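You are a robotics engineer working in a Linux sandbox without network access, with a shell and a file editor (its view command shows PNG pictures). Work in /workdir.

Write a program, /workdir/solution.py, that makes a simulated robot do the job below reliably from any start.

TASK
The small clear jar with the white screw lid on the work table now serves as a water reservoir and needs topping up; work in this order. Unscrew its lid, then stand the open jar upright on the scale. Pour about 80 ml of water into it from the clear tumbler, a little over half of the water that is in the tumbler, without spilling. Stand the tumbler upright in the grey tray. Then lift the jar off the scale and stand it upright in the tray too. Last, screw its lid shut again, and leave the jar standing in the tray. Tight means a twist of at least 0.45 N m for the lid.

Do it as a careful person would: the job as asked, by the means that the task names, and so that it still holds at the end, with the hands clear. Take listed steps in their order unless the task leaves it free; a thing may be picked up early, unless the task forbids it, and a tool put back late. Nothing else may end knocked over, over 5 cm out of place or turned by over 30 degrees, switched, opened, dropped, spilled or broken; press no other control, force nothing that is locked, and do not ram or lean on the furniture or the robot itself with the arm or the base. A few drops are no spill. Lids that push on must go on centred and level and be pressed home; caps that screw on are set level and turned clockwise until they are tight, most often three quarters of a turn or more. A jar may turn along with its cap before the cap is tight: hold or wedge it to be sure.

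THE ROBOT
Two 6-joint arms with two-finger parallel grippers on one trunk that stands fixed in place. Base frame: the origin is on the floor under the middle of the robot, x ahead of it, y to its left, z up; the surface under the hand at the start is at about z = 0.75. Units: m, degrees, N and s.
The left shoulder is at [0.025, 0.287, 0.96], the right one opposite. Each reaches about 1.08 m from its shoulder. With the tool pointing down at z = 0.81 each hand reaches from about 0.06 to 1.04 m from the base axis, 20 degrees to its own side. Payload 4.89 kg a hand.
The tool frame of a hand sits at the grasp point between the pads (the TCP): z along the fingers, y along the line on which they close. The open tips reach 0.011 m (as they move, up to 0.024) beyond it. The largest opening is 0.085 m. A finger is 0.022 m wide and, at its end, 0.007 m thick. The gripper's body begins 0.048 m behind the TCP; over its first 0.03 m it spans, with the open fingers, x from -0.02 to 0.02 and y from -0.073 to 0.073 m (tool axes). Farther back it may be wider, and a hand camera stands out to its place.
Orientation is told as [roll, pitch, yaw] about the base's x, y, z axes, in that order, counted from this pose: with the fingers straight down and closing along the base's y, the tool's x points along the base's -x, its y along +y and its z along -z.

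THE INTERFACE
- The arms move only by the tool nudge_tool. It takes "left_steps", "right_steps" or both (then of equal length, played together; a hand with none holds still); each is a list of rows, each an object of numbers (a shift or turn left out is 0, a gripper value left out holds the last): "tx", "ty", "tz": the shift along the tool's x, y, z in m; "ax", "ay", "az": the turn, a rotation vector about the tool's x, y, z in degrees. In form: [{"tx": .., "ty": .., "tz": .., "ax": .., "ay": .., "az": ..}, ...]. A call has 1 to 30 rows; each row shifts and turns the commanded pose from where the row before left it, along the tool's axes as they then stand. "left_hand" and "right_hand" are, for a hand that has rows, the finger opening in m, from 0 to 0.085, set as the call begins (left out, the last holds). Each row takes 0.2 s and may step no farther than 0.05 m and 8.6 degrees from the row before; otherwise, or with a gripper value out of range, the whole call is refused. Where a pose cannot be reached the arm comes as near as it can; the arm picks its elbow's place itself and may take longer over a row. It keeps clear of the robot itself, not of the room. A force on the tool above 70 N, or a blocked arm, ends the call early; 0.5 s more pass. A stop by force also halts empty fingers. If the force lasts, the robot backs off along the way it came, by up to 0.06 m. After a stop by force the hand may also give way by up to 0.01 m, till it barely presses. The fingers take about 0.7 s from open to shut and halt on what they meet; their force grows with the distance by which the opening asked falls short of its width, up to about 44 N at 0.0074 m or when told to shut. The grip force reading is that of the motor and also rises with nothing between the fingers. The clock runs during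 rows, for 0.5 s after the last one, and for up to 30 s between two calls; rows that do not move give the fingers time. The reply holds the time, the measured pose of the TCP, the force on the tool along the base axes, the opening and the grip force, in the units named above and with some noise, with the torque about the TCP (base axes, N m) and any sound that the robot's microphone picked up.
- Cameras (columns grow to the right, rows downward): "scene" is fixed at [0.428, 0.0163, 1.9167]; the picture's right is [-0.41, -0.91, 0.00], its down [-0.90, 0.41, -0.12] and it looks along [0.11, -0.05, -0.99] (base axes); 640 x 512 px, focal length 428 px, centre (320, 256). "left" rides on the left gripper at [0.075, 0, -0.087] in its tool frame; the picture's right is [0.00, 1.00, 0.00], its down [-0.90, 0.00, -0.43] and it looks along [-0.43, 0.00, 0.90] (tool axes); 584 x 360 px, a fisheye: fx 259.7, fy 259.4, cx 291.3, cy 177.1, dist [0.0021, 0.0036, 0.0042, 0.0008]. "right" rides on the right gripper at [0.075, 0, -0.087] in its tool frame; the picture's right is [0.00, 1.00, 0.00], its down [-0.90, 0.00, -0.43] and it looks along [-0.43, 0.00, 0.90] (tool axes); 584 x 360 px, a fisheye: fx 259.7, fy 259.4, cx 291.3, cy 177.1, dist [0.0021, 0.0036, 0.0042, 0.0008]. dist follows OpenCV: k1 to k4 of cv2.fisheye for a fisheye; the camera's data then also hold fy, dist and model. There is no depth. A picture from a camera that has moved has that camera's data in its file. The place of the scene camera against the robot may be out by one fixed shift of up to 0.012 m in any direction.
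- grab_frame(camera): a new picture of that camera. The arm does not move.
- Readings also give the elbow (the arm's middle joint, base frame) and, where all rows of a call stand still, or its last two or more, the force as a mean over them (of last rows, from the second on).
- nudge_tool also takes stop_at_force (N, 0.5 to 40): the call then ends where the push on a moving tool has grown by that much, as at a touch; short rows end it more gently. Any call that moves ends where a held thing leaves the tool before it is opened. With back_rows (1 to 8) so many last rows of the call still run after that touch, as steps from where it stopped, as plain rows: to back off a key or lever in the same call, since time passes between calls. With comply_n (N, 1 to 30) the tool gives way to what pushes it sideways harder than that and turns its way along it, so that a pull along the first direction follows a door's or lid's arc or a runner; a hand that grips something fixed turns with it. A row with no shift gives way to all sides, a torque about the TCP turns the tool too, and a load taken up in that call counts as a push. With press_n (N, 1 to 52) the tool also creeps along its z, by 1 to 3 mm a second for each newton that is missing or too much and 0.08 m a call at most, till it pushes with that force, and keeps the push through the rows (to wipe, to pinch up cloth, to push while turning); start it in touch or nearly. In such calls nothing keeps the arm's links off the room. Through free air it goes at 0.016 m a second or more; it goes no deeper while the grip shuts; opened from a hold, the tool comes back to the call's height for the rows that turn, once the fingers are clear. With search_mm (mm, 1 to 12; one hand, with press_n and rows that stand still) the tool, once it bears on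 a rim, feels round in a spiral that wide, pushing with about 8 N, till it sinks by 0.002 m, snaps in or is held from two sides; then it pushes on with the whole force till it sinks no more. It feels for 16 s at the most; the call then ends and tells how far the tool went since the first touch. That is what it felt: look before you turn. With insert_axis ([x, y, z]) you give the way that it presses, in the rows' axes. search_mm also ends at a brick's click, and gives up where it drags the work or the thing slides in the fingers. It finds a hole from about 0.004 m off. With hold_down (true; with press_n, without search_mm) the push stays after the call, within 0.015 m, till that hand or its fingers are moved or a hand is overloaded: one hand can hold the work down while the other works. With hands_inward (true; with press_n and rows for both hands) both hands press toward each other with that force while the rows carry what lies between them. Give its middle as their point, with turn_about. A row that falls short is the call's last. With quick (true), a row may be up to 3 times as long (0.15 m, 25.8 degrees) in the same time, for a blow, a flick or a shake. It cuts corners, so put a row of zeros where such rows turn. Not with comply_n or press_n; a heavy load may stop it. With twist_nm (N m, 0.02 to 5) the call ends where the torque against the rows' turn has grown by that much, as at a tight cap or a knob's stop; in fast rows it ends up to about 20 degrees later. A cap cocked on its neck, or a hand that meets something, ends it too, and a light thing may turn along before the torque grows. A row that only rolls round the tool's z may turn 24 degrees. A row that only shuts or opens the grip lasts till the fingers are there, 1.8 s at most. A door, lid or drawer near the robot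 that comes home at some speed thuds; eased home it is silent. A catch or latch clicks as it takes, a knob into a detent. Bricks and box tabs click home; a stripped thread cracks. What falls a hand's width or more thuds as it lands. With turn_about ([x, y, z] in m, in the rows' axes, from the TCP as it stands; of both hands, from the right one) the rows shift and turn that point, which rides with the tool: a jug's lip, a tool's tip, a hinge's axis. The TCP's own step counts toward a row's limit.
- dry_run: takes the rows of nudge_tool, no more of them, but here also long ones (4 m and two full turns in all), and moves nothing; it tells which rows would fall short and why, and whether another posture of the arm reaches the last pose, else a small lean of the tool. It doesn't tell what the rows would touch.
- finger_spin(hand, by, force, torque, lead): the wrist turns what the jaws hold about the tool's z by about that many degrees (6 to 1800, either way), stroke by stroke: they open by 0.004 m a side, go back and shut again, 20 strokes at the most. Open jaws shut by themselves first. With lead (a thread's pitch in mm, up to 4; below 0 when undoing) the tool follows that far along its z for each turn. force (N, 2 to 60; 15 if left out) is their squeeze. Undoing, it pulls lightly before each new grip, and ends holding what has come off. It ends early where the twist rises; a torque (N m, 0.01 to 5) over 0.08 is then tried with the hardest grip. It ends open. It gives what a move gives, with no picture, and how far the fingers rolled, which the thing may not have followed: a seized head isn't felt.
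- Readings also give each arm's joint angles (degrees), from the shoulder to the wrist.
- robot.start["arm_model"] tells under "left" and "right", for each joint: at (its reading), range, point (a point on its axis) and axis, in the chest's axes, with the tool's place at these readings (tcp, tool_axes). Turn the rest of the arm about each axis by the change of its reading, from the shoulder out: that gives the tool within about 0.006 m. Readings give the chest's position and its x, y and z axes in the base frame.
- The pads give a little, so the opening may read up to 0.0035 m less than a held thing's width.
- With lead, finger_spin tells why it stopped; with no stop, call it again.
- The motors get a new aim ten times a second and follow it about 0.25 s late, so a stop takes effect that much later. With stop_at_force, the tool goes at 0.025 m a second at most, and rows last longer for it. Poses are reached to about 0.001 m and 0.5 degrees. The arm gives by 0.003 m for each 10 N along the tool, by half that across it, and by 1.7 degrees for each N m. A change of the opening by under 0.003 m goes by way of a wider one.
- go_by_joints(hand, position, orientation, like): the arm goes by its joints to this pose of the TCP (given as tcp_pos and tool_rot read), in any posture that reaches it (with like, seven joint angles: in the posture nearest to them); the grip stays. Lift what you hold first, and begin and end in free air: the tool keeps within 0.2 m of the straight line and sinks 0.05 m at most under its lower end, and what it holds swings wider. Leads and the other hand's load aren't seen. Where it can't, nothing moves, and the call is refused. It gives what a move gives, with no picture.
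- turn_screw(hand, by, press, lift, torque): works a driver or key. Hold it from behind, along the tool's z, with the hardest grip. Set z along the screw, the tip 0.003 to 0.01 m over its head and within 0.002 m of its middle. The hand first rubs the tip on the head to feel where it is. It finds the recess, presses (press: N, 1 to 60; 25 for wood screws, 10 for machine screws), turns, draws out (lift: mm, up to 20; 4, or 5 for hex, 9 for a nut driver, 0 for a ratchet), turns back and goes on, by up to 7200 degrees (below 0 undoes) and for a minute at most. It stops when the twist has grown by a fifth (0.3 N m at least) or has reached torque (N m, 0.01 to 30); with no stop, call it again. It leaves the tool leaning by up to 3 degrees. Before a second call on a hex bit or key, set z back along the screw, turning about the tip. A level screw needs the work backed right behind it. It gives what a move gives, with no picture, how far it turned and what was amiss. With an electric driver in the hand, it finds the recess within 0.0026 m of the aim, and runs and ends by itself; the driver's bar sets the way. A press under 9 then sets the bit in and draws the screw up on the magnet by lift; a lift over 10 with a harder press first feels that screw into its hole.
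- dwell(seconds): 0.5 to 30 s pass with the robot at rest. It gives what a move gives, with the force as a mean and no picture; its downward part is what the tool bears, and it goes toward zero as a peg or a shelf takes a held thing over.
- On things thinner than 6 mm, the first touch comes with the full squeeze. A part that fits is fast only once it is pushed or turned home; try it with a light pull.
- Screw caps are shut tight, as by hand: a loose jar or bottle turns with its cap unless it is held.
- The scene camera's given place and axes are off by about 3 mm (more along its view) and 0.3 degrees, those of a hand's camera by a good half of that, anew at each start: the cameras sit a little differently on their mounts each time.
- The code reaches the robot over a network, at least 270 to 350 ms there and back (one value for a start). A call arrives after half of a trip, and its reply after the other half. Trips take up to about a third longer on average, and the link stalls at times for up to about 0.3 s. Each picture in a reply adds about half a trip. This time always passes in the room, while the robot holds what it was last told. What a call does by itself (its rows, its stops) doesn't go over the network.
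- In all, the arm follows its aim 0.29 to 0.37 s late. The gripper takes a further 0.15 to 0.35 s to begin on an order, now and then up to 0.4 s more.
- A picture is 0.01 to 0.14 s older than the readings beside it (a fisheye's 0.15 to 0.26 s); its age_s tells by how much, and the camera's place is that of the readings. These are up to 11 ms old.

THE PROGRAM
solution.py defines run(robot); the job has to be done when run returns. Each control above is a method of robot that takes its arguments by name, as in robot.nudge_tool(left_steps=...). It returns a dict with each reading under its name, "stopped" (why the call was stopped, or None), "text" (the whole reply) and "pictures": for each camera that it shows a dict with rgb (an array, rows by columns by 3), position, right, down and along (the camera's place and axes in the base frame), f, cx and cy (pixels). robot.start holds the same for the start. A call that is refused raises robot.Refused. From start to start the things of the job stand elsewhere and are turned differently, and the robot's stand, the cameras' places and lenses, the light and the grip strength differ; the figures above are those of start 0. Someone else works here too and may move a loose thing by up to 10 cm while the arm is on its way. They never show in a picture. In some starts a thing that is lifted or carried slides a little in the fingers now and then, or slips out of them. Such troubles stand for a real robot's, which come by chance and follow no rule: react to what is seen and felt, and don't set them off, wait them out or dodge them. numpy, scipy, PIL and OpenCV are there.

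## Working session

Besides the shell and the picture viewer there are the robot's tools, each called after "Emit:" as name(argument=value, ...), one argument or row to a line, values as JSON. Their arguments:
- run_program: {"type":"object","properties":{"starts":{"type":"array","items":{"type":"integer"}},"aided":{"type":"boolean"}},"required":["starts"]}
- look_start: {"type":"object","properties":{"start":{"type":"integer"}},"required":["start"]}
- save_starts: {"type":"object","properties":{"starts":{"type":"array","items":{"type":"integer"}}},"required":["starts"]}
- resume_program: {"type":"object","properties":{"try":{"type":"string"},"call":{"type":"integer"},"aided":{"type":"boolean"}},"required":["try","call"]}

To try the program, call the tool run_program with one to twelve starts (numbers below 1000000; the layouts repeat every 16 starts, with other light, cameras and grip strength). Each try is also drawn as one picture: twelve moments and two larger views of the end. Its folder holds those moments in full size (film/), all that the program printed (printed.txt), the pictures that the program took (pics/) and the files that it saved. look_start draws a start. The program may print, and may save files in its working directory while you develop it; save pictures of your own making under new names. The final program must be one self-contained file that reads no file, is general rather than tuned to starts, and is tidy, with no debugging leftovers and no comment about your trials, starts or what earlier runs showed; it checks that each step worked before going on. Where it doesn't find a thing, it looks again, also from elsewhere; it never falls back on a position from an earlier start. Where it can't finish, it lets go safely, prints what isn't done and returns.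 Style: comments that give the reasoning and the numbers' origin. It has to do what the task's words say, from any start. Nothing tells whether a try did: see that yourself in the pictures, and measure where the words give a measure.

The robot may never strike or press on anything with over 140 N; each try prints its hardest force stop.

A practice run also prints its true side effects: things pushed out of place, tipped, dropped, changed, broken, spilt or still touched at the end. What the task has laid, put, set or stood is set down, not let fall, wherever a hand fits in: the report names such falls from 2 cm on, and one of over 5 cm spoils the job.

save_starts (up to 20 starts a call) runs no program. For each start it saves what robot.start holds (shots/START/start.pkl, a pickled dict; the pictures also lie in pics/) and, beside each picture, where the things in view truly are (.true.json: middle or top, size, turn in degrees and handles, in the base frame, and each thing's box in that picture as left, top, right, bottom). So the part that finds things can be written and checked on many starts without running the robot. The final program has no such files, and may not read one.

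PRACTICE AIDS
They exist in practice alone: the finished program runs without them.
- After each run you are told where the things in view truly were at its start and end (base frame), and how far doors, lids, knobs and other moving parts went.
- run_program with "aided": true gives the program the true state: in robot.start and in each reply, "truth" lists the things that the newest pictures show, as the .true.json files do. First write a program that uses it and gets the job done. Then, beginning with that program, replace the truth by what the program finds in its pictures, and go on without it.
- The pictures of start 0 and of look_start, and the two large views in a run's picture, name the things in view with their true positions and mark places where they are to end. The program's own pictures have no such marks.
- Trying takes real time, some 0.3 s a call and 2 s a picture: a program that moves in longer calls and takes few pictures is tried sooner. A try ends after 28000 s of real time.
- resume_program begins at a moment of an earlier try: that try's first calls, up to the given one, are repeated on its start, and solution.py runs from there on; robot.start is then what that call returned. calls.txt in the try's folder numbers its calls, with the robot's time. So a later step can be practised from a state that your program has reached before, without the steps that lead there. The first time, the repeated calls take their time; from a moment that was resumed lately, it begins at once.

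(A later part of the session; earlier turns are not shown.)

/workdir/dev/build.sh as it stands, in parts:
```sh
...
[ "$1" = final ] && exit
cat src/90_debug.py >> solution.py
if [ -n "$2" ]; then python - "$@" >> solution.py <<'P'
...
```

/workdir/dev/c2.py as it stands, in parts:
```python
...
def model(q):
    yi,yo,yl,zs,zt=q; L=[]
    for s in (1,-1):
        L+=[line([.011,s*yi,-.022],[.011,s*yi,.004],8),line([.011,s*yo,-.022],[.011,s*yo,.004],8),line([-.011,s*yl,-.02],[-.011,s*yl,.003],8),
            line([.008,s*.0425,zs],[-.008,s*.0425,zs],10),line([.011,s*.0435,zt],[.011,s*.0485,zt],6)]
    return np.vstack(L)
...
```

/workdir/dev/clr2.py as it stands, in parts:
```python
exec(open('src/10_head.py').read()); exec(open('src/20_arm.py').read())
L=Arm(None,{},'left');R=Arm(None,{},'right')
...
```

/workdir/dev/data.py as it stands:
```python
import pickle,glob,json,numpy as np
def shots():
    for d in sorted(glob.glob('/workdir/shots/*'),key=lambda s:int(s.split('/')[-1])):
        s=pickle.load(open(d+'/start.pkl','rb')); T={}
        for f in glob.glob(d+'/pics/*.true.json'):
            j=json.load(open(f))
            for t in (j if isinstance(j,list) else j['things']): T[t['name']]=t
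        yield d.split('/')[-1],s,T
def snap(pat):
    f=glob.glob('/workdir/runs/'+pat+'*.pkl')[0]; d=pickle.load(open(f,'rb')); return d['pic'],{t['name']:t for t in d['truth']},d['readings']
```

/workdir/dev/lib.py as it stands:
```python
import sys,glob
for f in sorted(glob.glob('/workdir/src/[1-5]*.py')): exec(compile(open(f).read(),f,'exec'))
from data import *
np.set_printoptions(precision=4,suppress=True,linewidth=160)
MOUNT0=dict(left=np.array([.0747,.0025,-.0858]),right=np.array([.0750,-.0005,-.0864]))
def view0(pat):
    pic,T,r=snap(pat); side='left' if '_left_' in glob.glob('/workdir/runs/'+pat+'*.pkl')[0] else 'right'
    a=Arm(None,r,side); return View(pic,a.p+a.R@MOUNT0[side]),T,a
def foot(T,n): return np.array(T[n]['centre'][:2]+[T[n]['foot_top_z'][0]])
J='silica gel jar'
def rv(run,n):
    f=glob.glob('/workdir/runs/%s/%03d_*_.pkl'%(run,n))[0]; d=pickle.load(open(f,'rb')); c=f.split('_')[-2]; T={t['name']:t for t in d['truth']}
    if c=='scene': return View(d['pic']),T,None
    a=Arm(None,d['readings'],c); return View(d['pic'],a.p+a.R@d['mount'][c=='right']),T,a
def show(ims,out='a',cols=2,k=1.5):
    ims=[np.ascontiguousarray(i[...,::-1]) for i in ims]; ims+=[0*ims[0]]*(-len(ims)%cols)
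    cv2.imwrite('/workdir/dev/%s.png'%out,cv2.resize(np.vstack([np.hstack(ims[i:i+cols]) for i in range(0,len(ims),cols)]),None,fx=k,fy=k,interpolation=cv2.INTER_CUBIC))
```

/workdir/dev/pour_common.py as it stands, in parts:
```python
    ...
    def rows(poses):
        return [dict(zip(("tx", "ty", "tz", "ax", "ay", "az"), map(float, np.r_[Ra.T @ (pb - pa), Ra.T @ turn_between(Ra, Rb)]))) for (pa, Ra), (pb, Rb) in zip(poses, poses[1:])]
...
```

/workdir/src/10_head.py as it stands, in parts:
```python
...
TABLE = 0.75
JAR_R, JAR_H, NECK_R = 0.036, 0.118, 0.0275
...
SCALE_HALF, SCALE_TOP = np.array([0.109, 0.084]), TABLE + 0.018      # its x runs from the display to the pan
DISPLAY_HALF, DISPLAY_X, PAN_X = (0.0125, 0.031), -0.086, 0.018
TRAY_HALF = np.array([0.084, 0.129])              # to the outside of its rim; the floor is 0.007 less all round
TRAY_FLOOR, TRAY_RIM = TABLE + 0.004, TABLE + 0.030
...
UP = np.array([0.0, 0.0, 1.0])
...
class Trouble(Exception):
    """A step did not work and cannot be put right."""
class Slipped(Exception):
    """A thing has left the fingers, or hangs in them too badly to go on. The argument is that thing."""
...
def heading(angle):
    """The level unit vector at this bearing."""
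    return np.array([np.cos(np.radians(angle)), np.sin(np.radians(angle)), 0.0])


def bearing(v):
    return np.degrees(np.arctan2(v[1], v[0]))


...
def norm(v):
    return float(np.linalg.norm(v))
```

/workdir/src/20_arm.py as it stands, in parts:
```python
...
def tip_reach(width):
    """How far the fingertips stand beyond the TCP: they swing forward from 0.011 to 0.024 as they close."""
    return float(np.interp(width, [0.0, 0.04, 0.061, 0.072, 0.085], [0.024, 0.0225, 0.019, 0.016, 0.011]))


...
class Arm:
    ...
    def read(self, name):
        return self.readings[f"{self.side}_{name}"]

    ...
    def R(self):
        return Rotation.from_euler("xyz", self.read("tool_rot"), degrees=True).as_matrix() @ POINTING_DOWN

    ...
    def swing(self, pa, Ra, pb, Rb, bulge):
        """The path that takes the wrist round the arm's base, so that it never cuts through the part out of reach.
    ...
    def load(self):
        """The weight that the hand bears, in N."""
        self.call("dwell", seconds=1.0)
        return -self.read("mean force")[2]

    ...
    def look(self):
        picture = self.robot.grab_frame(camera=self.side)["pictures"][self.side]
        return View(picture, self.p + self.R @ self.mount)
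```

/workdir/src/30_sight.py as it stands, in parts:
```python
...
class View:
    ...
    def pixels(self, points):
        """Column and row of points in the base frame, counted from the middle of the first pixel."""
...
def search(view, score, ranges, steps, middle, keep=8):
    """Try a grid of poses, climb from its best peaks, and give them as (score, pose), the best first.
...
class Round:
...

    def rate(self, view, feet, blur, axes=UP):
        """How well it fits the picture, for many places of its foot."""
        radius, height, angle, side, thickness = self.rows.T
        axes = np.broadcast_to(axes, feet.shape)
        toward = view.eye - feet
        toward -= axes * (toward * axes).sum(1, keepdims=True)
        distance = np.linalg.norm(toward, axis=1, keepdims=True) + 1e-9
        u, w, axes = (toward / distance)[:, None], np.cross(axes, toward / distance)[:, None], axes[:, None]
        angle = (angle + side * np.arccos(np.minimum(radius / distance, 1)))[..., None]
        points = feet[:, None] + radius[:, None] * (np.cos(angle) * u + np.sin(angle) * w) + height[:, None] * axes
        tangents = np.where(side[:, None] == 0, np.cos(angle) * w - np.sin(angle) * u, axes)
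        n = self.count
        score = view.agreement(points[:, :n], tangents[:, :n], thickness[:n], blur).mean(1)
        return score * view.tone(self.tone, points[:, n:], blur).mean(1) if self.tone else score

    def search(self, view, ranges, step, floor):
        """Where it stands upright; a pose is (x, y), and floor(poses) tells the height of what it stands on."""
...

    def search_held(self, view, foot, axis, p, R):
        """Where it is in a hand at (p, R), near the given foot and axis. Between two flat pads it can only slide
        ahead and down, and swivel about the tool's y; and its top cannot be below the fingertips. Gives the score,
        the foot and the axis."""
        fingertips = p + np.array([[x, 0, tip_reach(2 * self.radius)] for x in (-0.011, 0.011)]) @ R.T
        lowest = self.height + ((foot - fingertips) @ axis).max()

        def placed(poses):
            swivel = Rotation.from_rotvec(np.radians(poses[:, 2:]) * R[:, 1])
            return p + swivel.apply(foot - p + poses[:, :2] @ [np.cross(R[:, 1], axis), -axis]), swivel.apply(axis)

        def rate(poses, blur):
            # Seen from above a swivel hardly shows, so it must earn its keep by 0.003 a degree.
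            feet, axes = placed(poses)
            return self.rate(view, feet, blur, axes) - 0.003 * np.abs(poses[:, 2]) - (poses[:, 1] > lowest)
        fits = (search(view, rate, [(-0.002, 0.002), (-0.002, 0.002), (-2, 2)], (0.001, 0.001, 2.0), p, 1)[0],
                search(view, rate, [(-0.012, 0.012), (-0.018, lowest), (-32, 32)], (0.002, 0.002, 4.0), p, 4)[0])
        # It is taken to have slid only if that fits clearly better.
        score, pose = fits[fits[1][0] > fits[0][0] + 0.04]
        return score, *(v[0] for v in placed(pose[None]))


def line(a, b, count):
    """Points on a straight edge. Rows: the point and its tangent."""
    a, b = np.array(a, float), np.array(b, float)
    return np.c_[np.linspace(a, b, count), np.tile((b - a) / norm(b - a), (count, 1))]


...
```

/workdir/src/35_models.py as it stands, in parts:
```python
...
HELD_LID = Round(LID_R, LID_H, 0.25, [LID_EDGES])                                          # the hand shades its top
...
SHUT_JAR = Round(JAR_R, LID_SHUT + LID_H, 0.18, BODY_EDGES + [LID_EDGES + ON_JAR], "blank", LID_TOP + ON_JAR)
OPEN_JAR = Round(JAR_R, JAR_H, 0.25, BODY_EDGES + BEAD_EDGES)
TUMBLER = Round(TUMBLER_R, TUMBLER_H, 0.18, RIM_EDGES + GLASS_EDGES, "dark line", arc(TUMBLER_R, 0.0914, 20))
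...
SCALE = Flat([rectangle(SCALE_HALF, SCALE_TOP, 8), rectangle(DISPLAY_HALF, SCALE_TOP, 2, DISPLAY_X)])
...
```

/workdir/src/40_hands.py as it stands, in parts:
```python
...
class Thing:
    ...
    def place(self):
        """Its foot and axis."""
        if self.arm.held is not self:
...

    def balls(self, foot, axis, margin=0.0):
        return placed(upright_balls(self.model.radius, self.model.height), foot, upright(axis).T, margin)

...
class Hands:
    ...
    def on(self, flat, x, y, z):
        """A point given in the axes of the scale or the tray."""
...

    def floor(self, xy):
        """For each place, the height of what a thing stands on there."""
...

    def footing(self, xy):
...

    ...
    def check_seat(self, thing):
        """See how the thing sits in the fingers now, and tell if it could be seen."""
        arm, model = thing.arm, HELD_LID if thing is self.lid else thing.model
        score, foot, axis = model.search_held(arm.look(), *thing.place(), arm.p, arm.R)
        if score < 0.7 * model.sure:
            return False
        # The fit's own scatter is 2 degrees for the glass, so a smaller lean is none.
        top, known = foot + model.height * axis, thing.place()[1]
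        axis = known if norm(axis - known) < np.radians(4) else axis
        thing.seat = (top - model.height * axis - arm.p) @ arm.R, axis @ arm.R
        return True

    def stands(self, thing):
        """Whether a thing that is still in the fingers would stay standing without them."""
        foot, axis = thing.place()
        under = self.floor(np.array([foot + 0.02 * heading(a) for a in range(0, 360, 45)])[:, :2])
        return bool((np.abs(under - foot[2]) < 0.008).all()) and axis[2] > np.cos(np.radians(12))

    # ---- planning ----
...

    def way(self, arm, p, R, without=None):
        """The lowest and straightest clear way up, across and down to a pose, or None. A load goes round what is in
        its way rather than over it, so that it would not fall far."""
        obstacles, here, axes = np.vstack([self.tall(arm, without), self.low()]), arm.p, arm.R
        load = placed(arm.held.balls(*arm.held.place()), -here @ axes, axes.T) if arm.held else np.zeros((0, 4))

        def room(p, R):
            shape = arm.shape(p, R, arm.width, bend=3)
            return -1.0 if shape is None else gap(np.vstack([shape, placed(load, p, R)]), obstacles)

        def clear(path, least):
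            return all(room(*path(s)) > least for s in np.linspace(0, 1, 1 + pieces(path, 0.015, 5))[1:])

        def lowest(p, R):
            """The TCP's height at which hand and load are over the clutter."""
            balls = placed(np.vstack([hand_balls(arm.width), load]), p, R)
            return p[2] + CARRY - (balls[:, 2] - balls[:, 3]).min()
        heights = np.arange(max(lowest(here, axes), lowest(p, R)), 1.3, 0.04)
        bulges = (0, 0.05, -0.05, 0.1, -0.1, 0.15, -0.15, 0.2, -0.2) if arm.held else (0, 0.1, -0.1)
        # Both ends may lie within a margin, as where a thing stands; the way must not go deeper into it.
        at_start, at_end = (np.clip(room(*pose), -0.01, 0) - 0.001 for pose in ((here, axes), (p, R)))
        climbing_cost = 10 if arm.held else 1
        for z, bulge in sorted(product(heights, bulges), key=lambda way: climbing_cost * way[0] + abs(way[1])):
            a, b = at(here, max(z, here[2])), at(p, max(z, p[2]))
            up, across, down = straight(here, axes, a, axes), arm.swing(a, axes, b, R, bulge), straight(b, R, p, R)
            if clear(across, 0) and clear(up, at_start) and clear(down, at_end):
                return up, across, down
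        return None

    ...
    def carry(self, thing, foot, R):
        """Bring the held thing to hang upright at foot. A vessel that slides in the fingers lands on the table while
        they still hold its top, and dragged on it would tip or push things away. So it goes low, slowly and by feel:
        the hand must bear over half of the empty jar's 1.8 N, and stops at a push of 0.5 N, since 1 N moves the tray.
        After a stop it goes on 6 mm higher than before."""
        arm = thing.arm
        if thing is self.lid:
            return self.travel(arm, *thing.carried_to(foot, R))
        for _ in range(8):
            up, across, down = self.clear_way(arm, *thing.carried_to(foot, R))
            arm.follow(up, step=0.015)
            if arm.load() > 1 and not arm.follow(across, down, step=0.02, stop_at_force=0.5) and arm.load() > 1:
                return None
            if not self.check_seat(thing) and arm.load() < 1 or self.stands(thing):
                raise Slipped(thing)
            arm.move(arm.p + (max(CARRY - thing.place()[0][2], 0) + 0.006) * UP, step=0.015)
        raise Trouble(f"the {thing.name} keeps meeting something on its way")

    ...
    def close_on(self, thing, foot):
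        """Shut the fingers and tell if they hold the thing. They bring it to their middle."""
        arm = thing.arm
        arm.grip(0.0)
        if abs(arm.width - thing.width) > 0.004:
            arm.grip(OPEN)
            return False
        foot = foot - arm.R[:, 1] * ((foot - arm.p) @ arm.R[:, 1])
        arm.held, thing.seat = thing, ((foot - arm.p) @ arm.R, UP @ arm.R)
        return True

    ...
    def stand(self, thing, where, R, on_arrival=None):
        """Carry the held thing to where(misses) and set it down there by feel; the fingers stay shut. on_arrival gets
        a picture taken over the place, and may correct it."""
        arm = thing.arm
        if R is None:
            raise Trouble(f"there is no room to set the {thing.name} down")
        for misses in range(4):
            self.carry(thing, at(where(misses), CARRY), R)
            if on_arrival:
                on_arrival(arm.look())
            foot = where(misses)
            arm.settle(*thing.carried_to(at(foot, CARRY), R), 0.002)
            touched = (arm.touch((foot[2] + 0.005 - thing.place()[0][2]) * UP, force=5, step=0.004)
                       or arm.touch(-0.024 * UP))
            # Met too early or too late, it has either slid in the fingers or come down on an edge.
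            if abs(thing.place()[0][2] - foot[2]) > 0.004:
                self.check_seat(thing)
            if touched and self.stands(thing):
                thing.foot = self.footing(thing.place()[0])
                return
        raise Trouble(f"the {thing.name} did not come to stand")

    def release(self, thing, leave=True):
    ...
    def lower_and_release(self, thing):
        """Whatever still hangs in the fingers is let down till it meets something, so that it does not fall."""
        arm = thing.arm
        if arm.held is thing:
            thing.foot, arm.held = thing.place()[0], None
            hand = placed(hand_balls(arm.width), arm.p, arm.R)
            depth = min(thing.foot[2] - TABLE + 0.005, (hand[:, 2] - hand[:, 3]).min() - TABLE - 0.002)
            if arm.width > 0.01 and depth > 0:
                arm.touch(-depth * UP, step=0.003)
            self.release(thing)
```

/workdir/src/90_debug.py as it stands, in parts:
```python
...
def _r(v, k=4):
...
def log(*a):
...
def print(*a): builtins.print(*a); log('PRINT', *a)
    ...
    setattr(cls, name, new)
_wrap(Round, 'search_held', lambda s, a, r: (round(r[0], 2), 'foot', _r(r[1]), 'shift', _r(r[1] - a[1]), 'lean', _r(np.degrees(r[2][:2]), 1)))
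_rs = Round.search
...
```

View /workdir/dev/a.png

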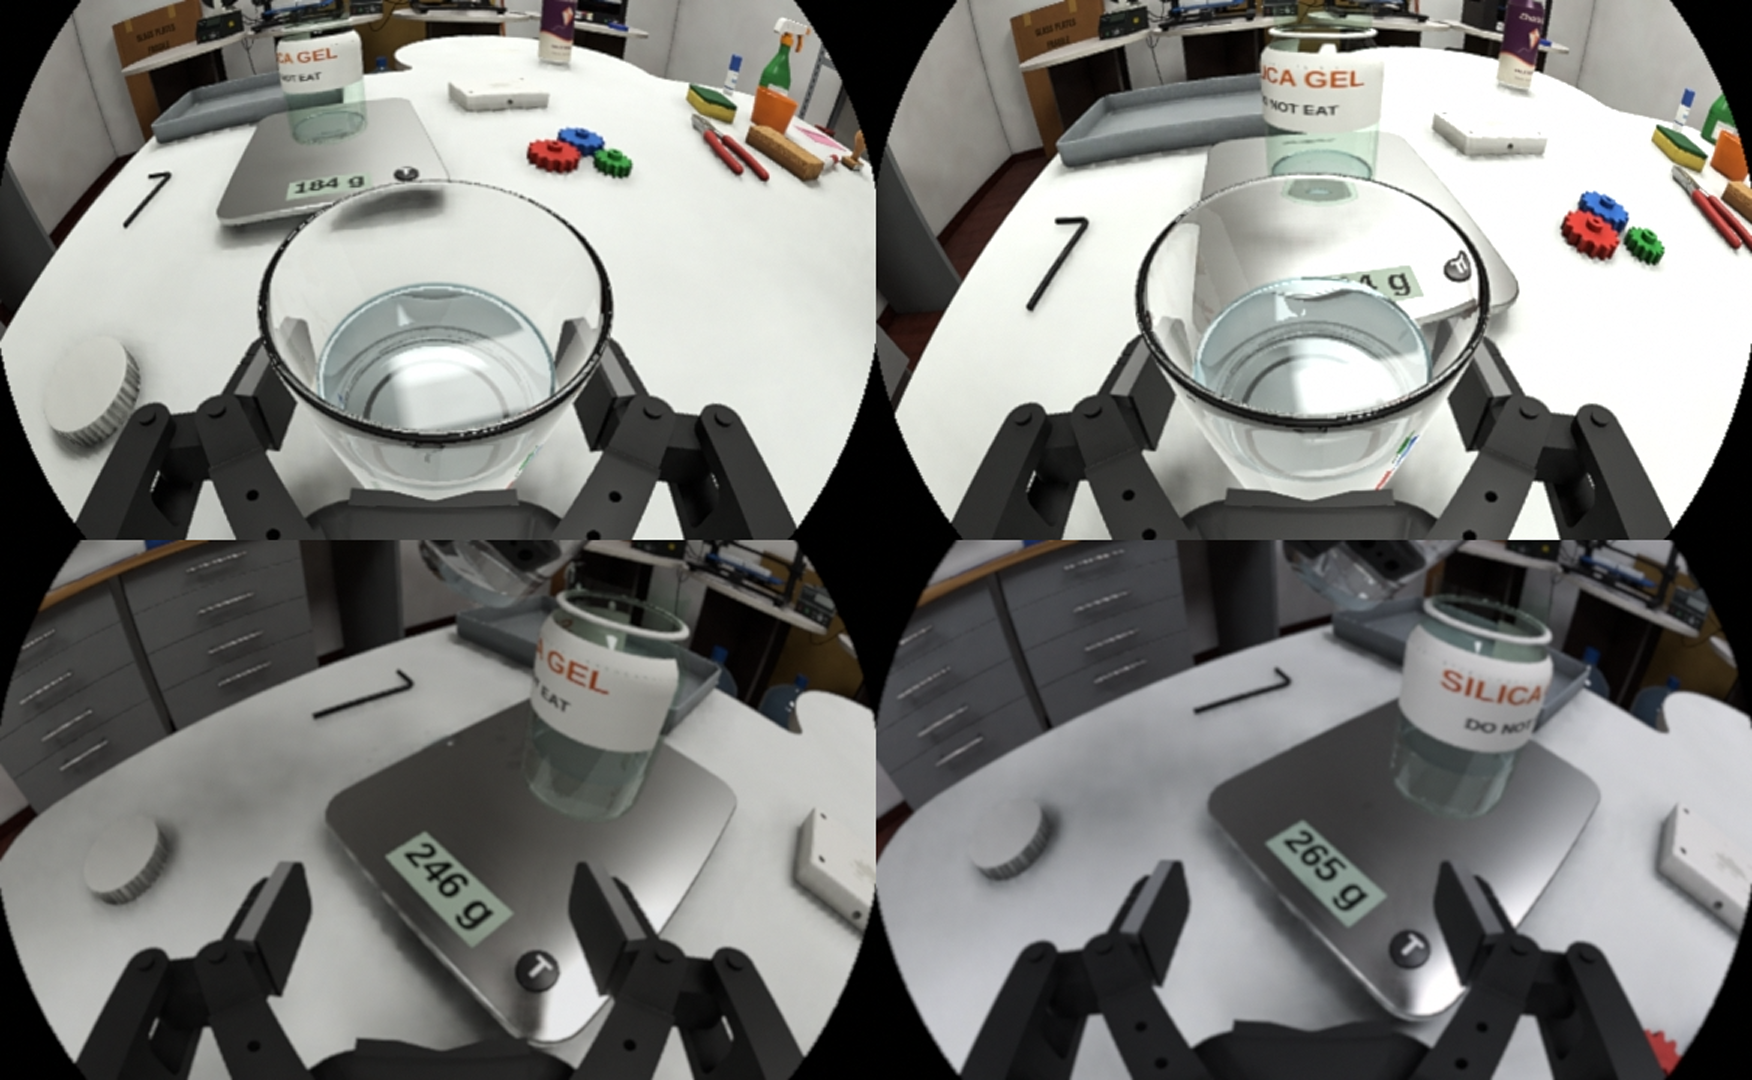

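```bash
cd /workdir; for s in 72006 72001 72007 72005; do echo == $s; sed -n '/===== tumbler_to_tray/,/===== jar_to_tray/p' runs/041_start$s/log.txt | grep  "PIC\|dwell" | cut -c1-110; done; sed -n '/===== pour/,/===== tumbler_to/p' runs/041_start72001/log.txt | grep -v PIC | cut -c1-150 | tail -12
```

```text
== 72006
[ 92 264.4] PIC scene
[ 93 268.9] dwell {'left_contact_force': [-1.0, 1.1, -2.7], 'left_mean force': [-0.06, -0.05, -3.23], 'right_c
[ 95 280.5] dwell {'left_contact_force': [0.1, 0.2, -4.3], 'left_mean force': [0.01, 0.37, -3.42], 'right_cont
[ 96 280.5] PIC left
[102 292.6] PIC left
[104 297.9] PIC scene
== 72001
[ 78 232.2] PIC scene
[ 80 237.6] dwell {'left_contact_force': [0.8, -0.4, -4.0], 'left_mean force': [-0.11, 0.13, -3.5], 'right_con
[ 82 249.3] dwell {'left_contact_force': [0.1, -0.1, -3.2], 'left_mean force': [0.03, 0.03, -3.2], 'right_cont
[ 83 249.3] PIC left
[ 89 261.0] PIC left
[ 91 266.1] PIC scene
== 72007
[ 83 246.3] PIC scene
[ 85 252.0] dwell {'left_contact_force': [-0.3, 0.3, -3.3], 'left_mean force': [-0.08, 0.11, -3.29], 'right_co
[ 87 263.5] dwell {'left_contact_force': [0.1, -0.5, -3.5], 'left_mean force': [-0.29, -0.23, -3.3], 'right_co
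[ 88 263.5] PIC left
[ 94 275.2] PIC left
[ 96 280.4] PIC scene
== 72005
[ 68 199.8] PIC scene
[ 69 203.9] dwell {'left_contact_force': [0.6, 0.3, -2.7], 'left_mean force': [0.22, 0.14, -3.24], 'right_cont
[ 71 215.3] dwell {'left_contact_force': [0.8, 0.2, -2.8], 'left_mean force': [-0.05, 0.06, -3.42], 'right_con
[ 72 215.3] PIC left
[ 77 225.8] PIC left
[ 79 231.4] PIC scene
[ 68 206.8]   L 18 {'stop_at_force': 0.5} p [0.7089, 0.2534, 0.8393] w 0.0754 F [-0.2, 0.0, -4.7] Tz -0.01  
[ 69 208.6] dwell {'left_contact_force': [0.1, 0.5, -4.1], 'left_mean force': [0.15, 0.1, -4.0], 'right_contact_force': [-0.4, -0.4, -0.4], 'right_mea
[ 70 214.2]   R 22  p [0.5905, 0.0784, 0.8136] w 0.0853 F [0.3, -0.2, -0.2] Tz -0.04  
[ 71 214.2] weigh 184 cpu 0.7
[ 72 214.2] sight ('jar', True, [0.7222, 0.1104, 0.768], [(0.48, [0.7222, 0.1104]), (0.48, [0.7222, 0.1104])]) cpu 0.7
[ 73 214.2] search_held (0.35, 'foot', [0.7123, 0.2505, 0.7881], 'shift', [0.0015, -0.001, 0.0004], 'lean', [-0.5, 0.5]) cpu 0.9
[ 74 222.6]   L 18  p [0.7141, 0.1713, 0.9149] w 0.0754 F [0.1, -0.5, -4.0] Tz 0.02  
[ 75 226.2]   L 13  p [0.7144, 0.1718, 0.9158] w 0.0754 F [0.1, 0.5, -3.1] Tz 0.0  
[ 76 226.2] weigh 265 cpu 0.4
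[ 76 226.2] PRINT Poured 81 ml of 80.
[ 77 232.2]   L 21  p [0.7086, 0.253, 0.8388] w 0.0754 F [0.5, -0.6, -3.7] Tz 0.03  
[ 77 232.2] ===== tumbler_to_tray
```

```bash
cd /workdir/dev; cat > z3.py <<'E'
from lib import *
ims=[]
for r,n in (('041_start72006',102),('041_start72001',89),('041_start72007',94),('041_start72005',77)):
    v,T,a=rv(r,n); ims.append(cv2.resize(v.picture['rgb'][60:300,150:440],None,fx=2,fy=2,interpolation=cv2.INTER_CUBIC))
for r,n in (('041_start72006',83),('041_start72006',90)):
    v,T,a=rv(r,n); ims.append(cv2.resize(v.picture['rgb'][0:240,200:490],None,fx=2,fy=2,interpolation=cv2.INTER_CUBIC))
show(ims,cols=3,k=1)
E
python z3.py
```

```text
(no output)
```

View /workdir/dev/a.png

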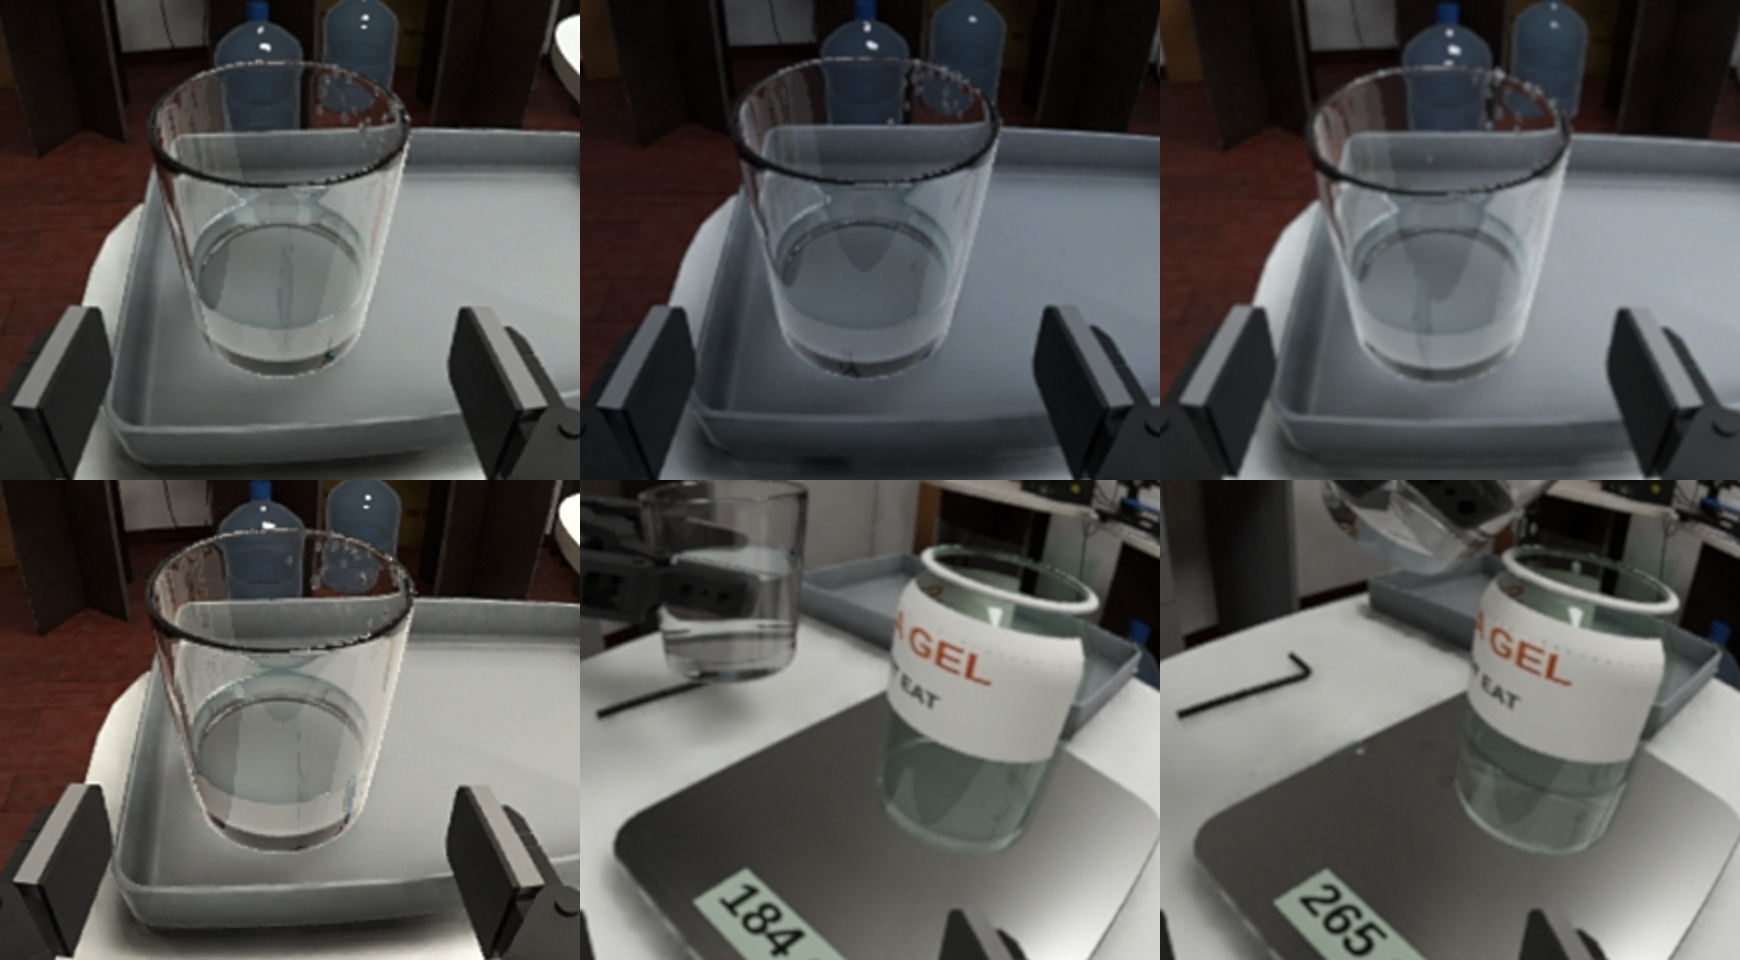

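```bash
cd /workdir/dev; cat > z4.py <<'E'
from lib import *
import re
from multiprocessing import Pool
def new_held(self, view, foot, axis, p, R):
    fingertips = p + np.array([[x, 0, tip_reach(2 * self.radius)] for x in (-0.011, 0.011)]) @ R.T
    lowest = self.height + ((foot - fingertips) @ axis).max()
    ways = np.array([np.cross(R[:, 1], axis), -axis])
    def rate(slides, blur):
        return self.rate(view, foot + slides @ ways, blur, axis) - (slides[:, 1] > lowest)
    fits = (search(view, rate, [(-0.002, 0.002)] * 2, (0.001, 0.001), p, 1)[0],
            search(view, rate, [(-0.012, 0.012), (-0.018, lowest)], (0.002, 0.002), p, 4)[0])
    score, slide = fits[fits[1][0] > fits[0][0] + 0.04]
    return score, foot + slide @ ways, slide
cases=[]
for f in sorted(glob.glob('/workdir/runs/*/log.txt')):
    run=f.split('/')[-2]
    if run[:3] not in ('020','021','025','029','037','041'): continue
    step=''
    for l in open(f).read().splitlines():
        if '=====' in l: step=l.split()[-1]
        m=re.search(r"\[ *(\d+) .*search_held \(([\d.]+), 'foot', (\[.*?\]), 'shift', (\[.*?\]), 'lean', (\[.*?\])",l)
        if m: cases.append((run,int(m[1]),step,float(m[2]),np.array(eval(m[3])),np.array(eval(m[4])),np.array(eval(m[5]))))
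def one(c):
    run,n,step,sc,ft,sh,le=c
    try: v,T,a=rv(run,n)
    except Exception as e: return None
    if a.side=='right': name,model=('shut',SHUT_JAR) if step=='open_jar' else ('open',OPEN_JAR)
    else: name,model=('lid',HELD_LID) if step in('open_jar','shut_jar') else ('tum',TUMBLER)
    ax=np.r_[np.radians(le),0]; ax[2]=np.sqrt(1-ax@ax)
    s,f2,sl=new_held(model,v,ft-sh,UP,a.p,a.R)
    top_old=ft+model.height*ax; d=(f2+model.height*UP-top_old)
    h=heading(bearing(a.R[:,1])-90)
    tn={'shut':J,'open':J,'tum':'tumbler','lid':'lid'}[name]
    tr=None
    if tn in T: tr=np.array(T[tn]['centre'])-(f2+(JAR_H if tn==J else model.height)/2*UP); tr=np.round([tr@h*1e3,tr[2]*1e3],1)
    return name,run,n,step,sc,round(s,2),np.round(sl*1e3,1),np.round([d@h*1e3,d[2]*1e3],1),round(f2[2],4),le,tr,norm(sh)
with Pool(8) as P: out=[o for o in P.map(one,cases) if o]
for name in ('shut','open','tum','lid'):
    q=[o for o in out if o[0]==name]
    small=[o for o in q if o[-1]<0.007]
    if small:
        D=np.array([o[7] for o in small]); S=np.array([o[6] for o in small]); print(name,len(small),'top new-old mean',D.mean(0),'sd',D.std(0),'max',abs(D).max(0),'slide mean',S.mean(0),S.std(0),'score',np.mean([o[4] for o in small]),np.mean([o[5] for o in small]),min(o[5] for o in small))
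    for o in q:
        if o[-1]>=0.007 or abs(o[7]).max()>2: print('  ',*o[1:-1])
E
python z4.py
```

```text
   037_start61003 18 open_jar 0.21 0.17 [-9.2 34.8] [ 0.9 -2.1] 0.7495 [7.6 3.1] None
   041_start72003 15 open_jar 0.17 0.07 [-2.3  8.4] [-8.6 38.8] 0.7789 [-14.7   0.8] None
   041_start72003 23 open_jar 0.31 0.22 [ -9.1 -11.3] [-1.4  2. ] 0.7548 [-1.3 -0.2] None
open 66 top new-old mean [-0.0848 -0.1167] sd [0.3178 0.4096] max [1.5 2.1] slide mean [-0.2924  0.8242] [0.6219 1.3897] score 0.37772727272727274 0.36454545454545456 0.2
   020_start4 152 jar_to_tray 0.28 0.31 [ 0.9 24.7] [5.7 6.4] 0.7686 [-4.5 -1.9] [ 0.1 -0.6]
   021_start8 39 jar_to_scale 0.27 0.27 [-16.4  38.8] [0.4 0.4] 0.7496 [0.5 0.4] [-0.3  0.4]
   025_start3842 60 jar_to_scale 0.41 0.4 [1.4 7.1] [0.1 0.3] 0.7678 [0.9 0.2] None
   025_start7452 56 jar_to_scale 0.41 0.38 [2.2 6.9] [0.3 0.5] 0.7681 [1.7 0.9] None
   025_start9695 41 jar_to_scale 0.32 0.29 [-1.6 39.4] [-0.3 -0.2] 0.7492 [-1.2 -0. ] None
   025_start9695 105 jar_to_tray 0.39 0.39 [ 1.8 19.5] [0.2 0.2] 0.7683 [0.5 0.2] None
   025_start9695 119 jar_to_tray 0.42 0.42 [-3. 21.] [0.3 0.6] 0.7686 [0.1 0.1] None
   037_start61003 55 jar_to_scale 0.27 0.26 [-1.2 38.5] [-6.2 -2.6] 0.7497 [3.1 0.6] None
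   037_start61004 112 jar_to_tray 0.43 0.43 [ 1.5 15.1] [-0.2 -0.3] 0.7502 [-0.3  0. ] None
   037_start61004 157 shut_jar 0.4 0.43 [-5.6  3.1] [-0.  -0.1] 0.7508 [-0.3 -0.4] None
   037_start61009 58 jar_to_scale 0.28 0.28 [-2.3 42.4] [-0.  -0.5] 0.7459 [ 0.7 -0. ] None
   041_start72003 60 jar_to_scale 0.27 0.18 [19.8 19.7] [11.  25.5] 0.7689 [-24.  -11.4] None
   041_start72004 34 jar_to_scale 0.29 0.29 [ 0.2 39.9] [ 0.1 -0.2] 0.7486 [ 0.7 -0.1] None
   041_start72005 37 jar_to_scale 0.3 0.32 [-0.2  5.7] [-1.5 -2.1] 0.7822 [-1.2 -2.1] None
tum 56 top new-old mean [0.2893 0.3768] sd [0.4386 0.5809] max [1.8 2.6] slide mean [ 0.0804 -0.6107] [0.6501 0.7103] score 0.33767857142857144 0.3157142857142858 0.23
   020_start4 53 pour 0.43 0.45 [-0.5 25.9] [-0.1 -0.1] 0.7621 [-0.   0.3] [2.5 0.9]
   020_start4 84 pour 0.29 0.2 [ 0.1 38.2] [0.6 5.2] 0.7494 [-7.1  3.9] [0.1 0.7]
   020_start4 100 pour 0.32 0.25 [ 1.7 34.6] [0.4 2.7] 0.7534 [-6.5  3.5] [-0.6 -0.4]
   021_start15 81 tumbler_to_tray 0.25 0.25 [ -3.5 -14.3] [1.1 0.8] 0.7544 [1.  0.1] [ 0.5 -0.4]
   021_start3 80 pour 0.3 0.26 [ 1.2 -1.1] [1.8 2.1] 0.7899 [-2.2  1.6] [-0.8 -0.9]
   029_start20000 69 pour 0.27 0.25 [-2.2 37.5] [1.5 6.9] 0.7503 [-8.6  2.4] None
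   037_start61007 64 pour 0.32 0.29 [ 0.3 -1.6] [1.1 2.6] 0.789 [-2.9  2.4] None
   041_start72000 65 pour 0.38 0.33 [-5.9 37.5] [1.7 3.1] 0.7515 [-3.   0.8] None
   041_start72006 64 pour 0.35 0.33 [ 0.9 31.1] [0.2 0.7] 0.7575 [-1.2  0.5] None
lid 54 top new-old mean [-0.1222  0.2037] sd [0.367  0.3399] max [1.1 1.4] slide mean [0.7426 0.4833] [0.935  1.2346] score 0.4401851851851852 0.43185185185185176 0.35
   021_start3 129 shut_jar 0.45 0.43 [  0.2 -13.5] [-0.3  0.5] 0.9053 [-0.9 -1. ] [0.7 0.2]
   025_start3842 48 open_jar 0.42 0.41 [-1.   7.7] [-0.1  0. ] 0.749 [-1.1  0.3] None
   041_start72006 36 open_jar 0.4 0.37 [-1.1  6.4] [-0.5  0.7] 0.7502 [-3.   0.4] None
```

```bash
cd /workdir/dev; sed -i 's/(-0.012, 0.012), (-0.018, lowest)\], (0.002, 0.002)/(-0.026, 0.01), (-0.018, lowest)], (0.002, 0.002)/' z4.py; python z4.py | grep -v "025_\|020_\|021_"; cat > z5.py <<'E'
from lib import *
import sys
exec(open('z4.py').read().split('cases=[]')[0])
def draw(v,model,foot,axis,col,im,k):
    radius, height, angle, side, thickness = model.rows[:model.count].T
    toward=v.eye-foot; toward-=axis*(toward@axis); d=norm(toward); u=toward/d; w=np.cross(axis,u)
    ang=(angle+side*np.arccos(np.minimum(radius/d,1)))[:,None]
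    P=foot+radius[:,None]*(np.cos(ang)*u+np.sin(ang)*w)+height[:,None]*axis
    for x,y in zip(*v.pixels(P)): cv2.circle(im,(int((x+.5)*k),int((y+.5)*k)),2,col,-1)
ims=[]
for n,model,bel in ((60,OPEN_JAR,np.array([0.6504,-0.0066,0.7569])-[0.0415,0.0196,-0.0317]),(15,SHUT_JAR,np.array([0.5204,-0.2096,0.7441])-[0.0249,-0.0014,-0.0432])):
    v,T,a=rv('041_start72003',n); s,f,sl=new_held(model,v,bel,UP,a.p,a.R); print(s,f,sl)
    im=cv2.resize(v.picture['rgb'],None,fx=2,fy=2,interpolation=cv2.INTER_CUBIC); draw(v,model,f,UP,(255,0,0),im,2); ims.append(im[200:,200:1000])
show(ims,k=1)
E
python z5.py
```

```text
   037_start61003 18 open_jar 0.21 0.17 [-9.3 34.8] [ 0.9 -2.1] 0.7495 [7.6 3.1] None
   041_start72003 15 open_jar 0.17 0.07 [-2.3  8.4] [-8.6 38.8] 0.7789 [-14.7   0.8] None
   041_start72003 23 open_jar 0.31 0.22 [ -9.1 -11.3] [-1.4  2. ] 0.7548 [-1.3 -0.2] None
open 66 top new-old mean [-0.0848 -0.1167] sd [0.3178 0.4096] max [1.5 2.1] slide mean [-0.2939  0.8242] [0.6218 1.3897] score 0.37772727272727274 0.36454545454545456 0.2
   037_start61003 55 jar_to_scale 0.27 0.26 [-1.3 38.5] [-6.2 -2.6] 0.7497 [3.1 0.6] None
   037_start61004 112 jar_to_tray 0.43 0.43 [ 1.5 15.1] [-0.2 -0.3] 0.7502 [-0.3  0. ] None
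   037_start61004 157 shut_jar 0.4 0.43 [-5.6  3.1] [-0.  -0.1] 0.7508 [-0.3 -0.4] None
   037_start61009 58 jar_to_scale 0.28 0.28 [-2.3 42.4] [-0.  -0.5] 0.7459 [ 0.7 -0. ] None
   041_start72003 60 jar_to_scale 0.27 0.16 [-20.8  49.3] [-29.6  -4.2] 0.7393 [-24.  -11.4] None
   041_start72004 34 jar_to_scale 0.29 0.29 [ 0.2 39.9] [ 0.1 -0.2] 0.7486 [ 0.7 -0.1] None
   041_start72005 37 jar_to_scale 0.3 0.32 [-0.3  5.7] [-1.5 -2.1] 0.7822 [-1.2 -2.1] None
tum 56 top new-old mean [0.2893 0.3768] sd [0.4386 0.5809] max [1.8 2.6] slide mean [ 0.0804 -0.6107] [0.6501 0.7103] score 0.33767857142857144 0.3157142857142858 0.23
   029_start20000 69 pour 0.27 0.25 [-2.2 37.5] [1.5 6.9] 0.7503 [-8.6  2.4] None
   037_start61007 64 pour 0.32 0.29 [ 0.3 -1.6] [1.1 2.6] 0.789 [-2.9  2.4] None
   041_start72000 65 pour 0.38 0.33 [-5.9 37.5] [1.7 3.1] 0.7515 [-3.   0.8] None
   041_start72006 64 pour 0.35 0.33 [ 0.9 31.1] [0.2 0.7] 0.7575 [-1.2  0.5] None
lid 54 top new-old mean [-0.1222  0.2037] sd [0.367  0.3399] max [1.1 1.4] slide mean [0.7426 0.4833] [0.935  1.2346] score 0.4401851851851852 0.43185185185185176 0.35
   041_start72006 36 open_jar 0.4 0.37 [-1.1  6.4] [-0.5  0.7] 0.7502 [-3.   0.4] None
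0.16046811168098837 [ 0.6277 -0.0174  0.7393] [-0.0208  0.0493]
0.06906036714507106 [ 0.4978 -0.2083  0.7789] [-0.0023  0.0084]
```

View /workdir/dev/a.png

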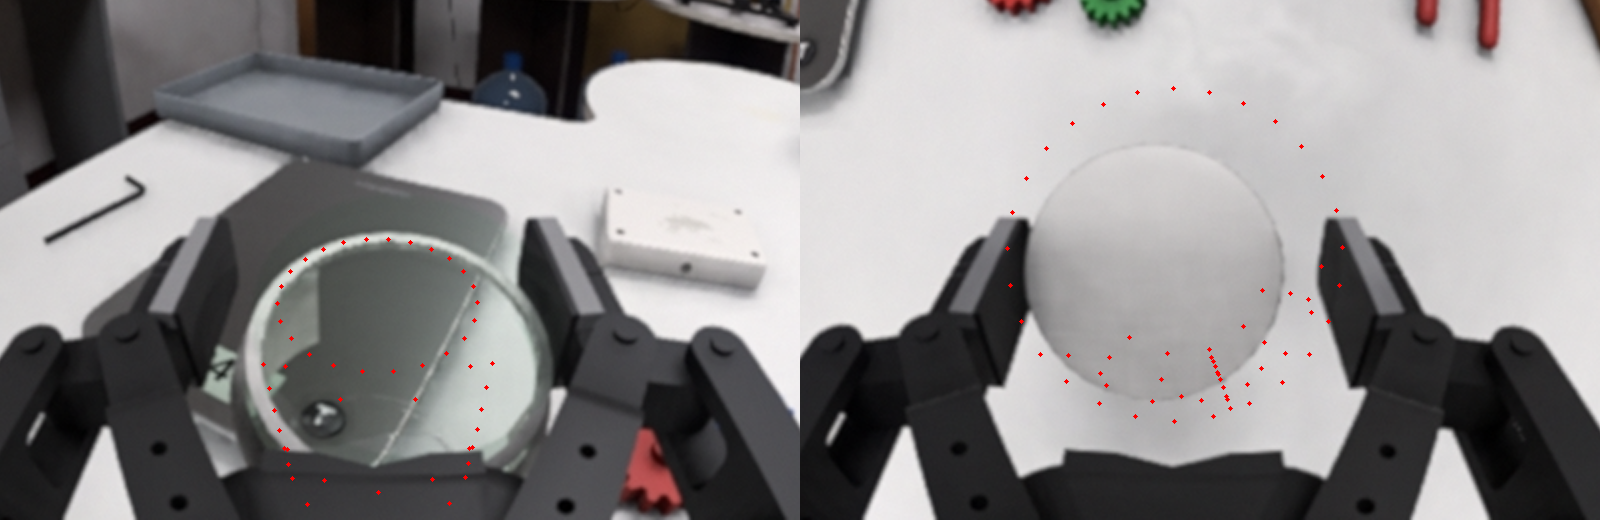

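```bash
cd /workdir; cp -r src dev/src_before_041; python - <<'E'
import re
def sub(f,a,b):
    s=open(f).read(); assert s.count(a)==1,(f,a,s.count(a)); open(f,'w').write(s.replace(a,b))
f='src/30_sight.py'; s=open(f).read()
i=s.index('    def search_held('); j=s.index('def line(a, b, count)')
s=s[:i]+'''    def search_held(self, view, foot, axis, p, R):
        """Where its foot is in a hand at (p, R), near the given one, and the score. Hanging between two flat pads it
        can only slide to and fro and down, and its top cannot be below the fingertips."""
        fingertips = p + np.array([[x, 0, tip_reach(2 * self.radius)] for x in (-0.011, 0.011)]) @ R.T
        lowest = self.height + ((foot - fingertips) @ axis).max()
        back_and_down = np.array([np.cross(R[:, 1], axis), -axis])

        def rate(slides, blur):
            return self.rate(view, foot + slides @ back_and_down, blur, axis) - (slides[:, 1] > lowest)
        fits = (search(view, rate, [(-0.002, 0.002)] * 2, (0.001, 0.001), p, 1)[0],
                search(view, rate, [(-0.014, 0.02), (-0.018, lowest)], (0.002, 0.002), p, 4)[0])
        # It is taken to have slid only if that fits clearly better.
        score, slide = fits[fits[1][0] > fits[0][0] + 0.04]
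        return foot + slide @ back_and_down, score


'''+s[j:]
open(f,'w').write(s)
sub(f,'''    def rate(self, view, feet, blur, axes=UP):
        """How well it fits the picture, for many places of its foot."""
        radius, height, angle, side, thickness = self.rows.T
        axes = np.broadcast_to(axes, feet.shape)
        toward = view.eye - feet
        toward -= axes * (toward * axes).sum(1, keepdims=True)
        distance = np.linalg.norm(toward, axis=1, keepdims=True) + 1e-9
        u, w, axes = (toward / distance)[:, None], np.cross(axes, toward / distance)[:, None], axes[:, None]
        angle = (angle + side * np.arccos(np.minimum(radius / distance, 1)))[..., None]
        points = feet[:, None] + radius[:, None] * (np.cos(angle) * u + np.sin(angle) * w) + height[:, None] * axes
        tangents = np.where(side[:, None] == 0, np.cos(angle) * w - np.sin(angle) * u, axes)
''','''    def rate(self, view, feet, blur, axis=UP):
        """How well it fits the picture, for many places of its foot."""
        radius, height, angle, side, thickness = self.rows.T
        across = np.cross(axis, view.eye - feet)
        distance = np.linalg.norm(across, axis=1, keepdims=True) + 1e-9
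        u, w = np.cross(across / distance, axis)[:, None], (across / distance)[:, None]
        angle = (angle + side * np.arccos(np.minimum(radius / distance, 1)))[..., None]
        points = feet[:, None] + radius[:, None] * (np.cos(angle) * u + np.sin(angle) * w) + height[:, None] * axis
        tangents = np.where(side[:, None] == 0, np.cos(angle) * w - np.sin(angle) * u, axis)
''')
sub('src/10_head.py','DISPLAY_HALF, DISPLAY_X, PAN_X = (0.0125, 0.031), -0.086, 0.018\n','DISPLAY_HALF, DISPLAY_X, BUTTON_Y, PAN_X = (0.0125, 0.031), -0.086, -0.055, 0.018\n')
f='src/40_hands.py'
sub(f,'''    def balls(self, foot, axis, margin=0.0):''','''    def sit(self, foot, axis=UP):
        """Note that it is held, and where."""
        self.arm.held, self.seat = self, ((foot - self.arm.p) @ self.arm.R, axis @ self.arm.R)

    def balls(self, foot, axis, margin=0.0):''')
sub(f,'''        score, foot, axis = model.search_held(arm.look(), *thing.place(), arm.p, arm.R)
        if score < 0.7 * model.sure:
            return False
        # The fit's own scatter is 2 degrees for the glass, so a smaller lean is none.
        top, known = foot + model.height * axis, thing.place()[1]
        axis = known if norm(axis - known) < np.radians(4) else axis
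        thing.seat = (top - model.height * axis - arm.p) @ arm.R, axis @ arm.R
        return True
''','''        foot, score = model.search_held(arm.look(), *thing.place(), arm.p, arm.R)
        if score < 0.7 * model.sure:
            return False
        thing.sit(foot, thing.place()[1])
        return True
''')
sub(f,'''        foot, axis = thing.place()
        under = self.floor(np.array([foot + 0.02 * heading(a) for a in range(0, 360, 45)])[:, :2])
        return bool((np.abs(under - foot[2]) < 0.008).all()) and axis[2] > np.cos(np.radians(12))
''','''        foot = thing.place()[0]
        under = self.floor(np.array([foot + 0.02 * heading(a) for a in range(0, 360, 45)])[:, :2])
        return (np.abs(under - foot[2]) < 0.008).all()
''')
sub(f,'''    def way(self, arm, p, R, without=None):
        """The lowest and straightest clear way up, across and down to a pose, or None. A load goes round what is in
        its way rather than over it, so that it would not fall far."""
''','''    def courses(self, arm, p, R, heights):
        """The heights and sideways bulges to try for a way, the lowest and straightest first. A load goes round what
        is in its way rather than over it, so that it would not fall far, and round the scale's tare button, which
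        it would press if it slipped within 0.055 of it."""
        if not arm.held:
            return sorted(product(heights, (0, 0.1, -0.1)), key=lambda course: course[0] + abs(course[1]))

        def over_button(bulge):
            path, button = arm.swing(arm.p, arm.R, p, R, bulge), self.on(SCALE, DISPLAY_X, BUTTON_Y, 0)
            return any(norm((path(s)[0] - button)[:2]) < 0.055 for s in np.linspace(0, 1, 25))
        return product(heights, sorted((0, 0.05, -0.05, 0.1, -0.1, 0.15, -0.15, 0.2, -0.2), key=over_button))

    def way(self, arm, p, R, without=None):
        """The best clear way to a pose as three paths, up, across and down; or None."""
''')
sub(f,'''        heights = np.arange(max(lowest(here, axes), lowest(p, R)), 1.3, 0.04)
        bulges = (0, 0.05, -0.05, 0.1, -0.1, 0.15, -0.15, 0.2, -0.2) if arm.held else (0, 0.1, -0.1)
''','')
sub(f,'''        climbing_cost = 10 if arm.held else 1
        for z, bulge in sorted(product(heights, bulges), key=lambda way: climbing_cost * way[0] + abs(way[1])):
''','''        for z, bulge in self.courses(arm, p, R, np.arange(max(lowest(here, axes), lowest(p, R)), 1.3, 0.04)):
''')
sub(f,'''            if not self.check_seat(thing) and arm.load() < 1 or self.stands(thing):
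                raise Slipped(thing)
''','''            if not self.check_seat(thing) and arm.load() < 1:
                thing.sit(self.footing(thing.place()[0]))
            if self.stands(thing):
                raise Slipped(thing)
''')
sub(f,'''        foot = foot - arm.R[:, 1] * ((foot - arm.p) @ arm.R[:, 1])
        arm.held, thing.seat = thing, ((foot - arm.p) @ arm.R, UP @ arm.R)
''','''        thing.sit(foot - arm.R[:, 1] * ((foot - arm.p) @ arm.R[:, 1]))
''')
sub(f,'''        raise Trouble(f"the {thing.name} did not come to stand")
''','''        raise Slipped(thing)
''')
sub(f,'''            depth = min(thing.foot[2] - TABLE + 0.005, (hand[:, 2] - hand[:, 3]).min() - TABLE - 0.002)
''','''            depth = (hand[:, 2] - hand[:, 3]).min() - TABLE - 0.002
''')
sub('src/90_debug.py',"""(round(r[0], 2), 'foot', _r(r[1]), 'shift', _r(r[1] - a[1]), 'lean', _r(np.degrees(r[2][:2]), 1))""","""(round(r[1], 2), 'foot', _r(r[0]), 'shift', _r(r[0] - a[1]))""")
E
grep -n "search_held\|seat" dev/mock.py dev/gen.py dev/tests.py | head -20; awk 'length>120' src/[1-5]*.py
```

```text
dev/mock.py:65:                if n=='tumbler' and s.job.tumbler.seat and (s.pose[k][1]@s.job.tumbler.seat[1])[2]<.45: s.poured=79
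dev/mock.py:66:                if s.slip and getattr(s.job,n).seat and .02<f[2]-s.floor(n,f)<.05 and s.rng.random()<.02 and not s.poured==-1 and (s.pose[k][1]@getattr(s.job,n).seat[1])[2]>.99:
dev/mock.py:103:    def check_seat(s,t): t.arm.look(); return True
```

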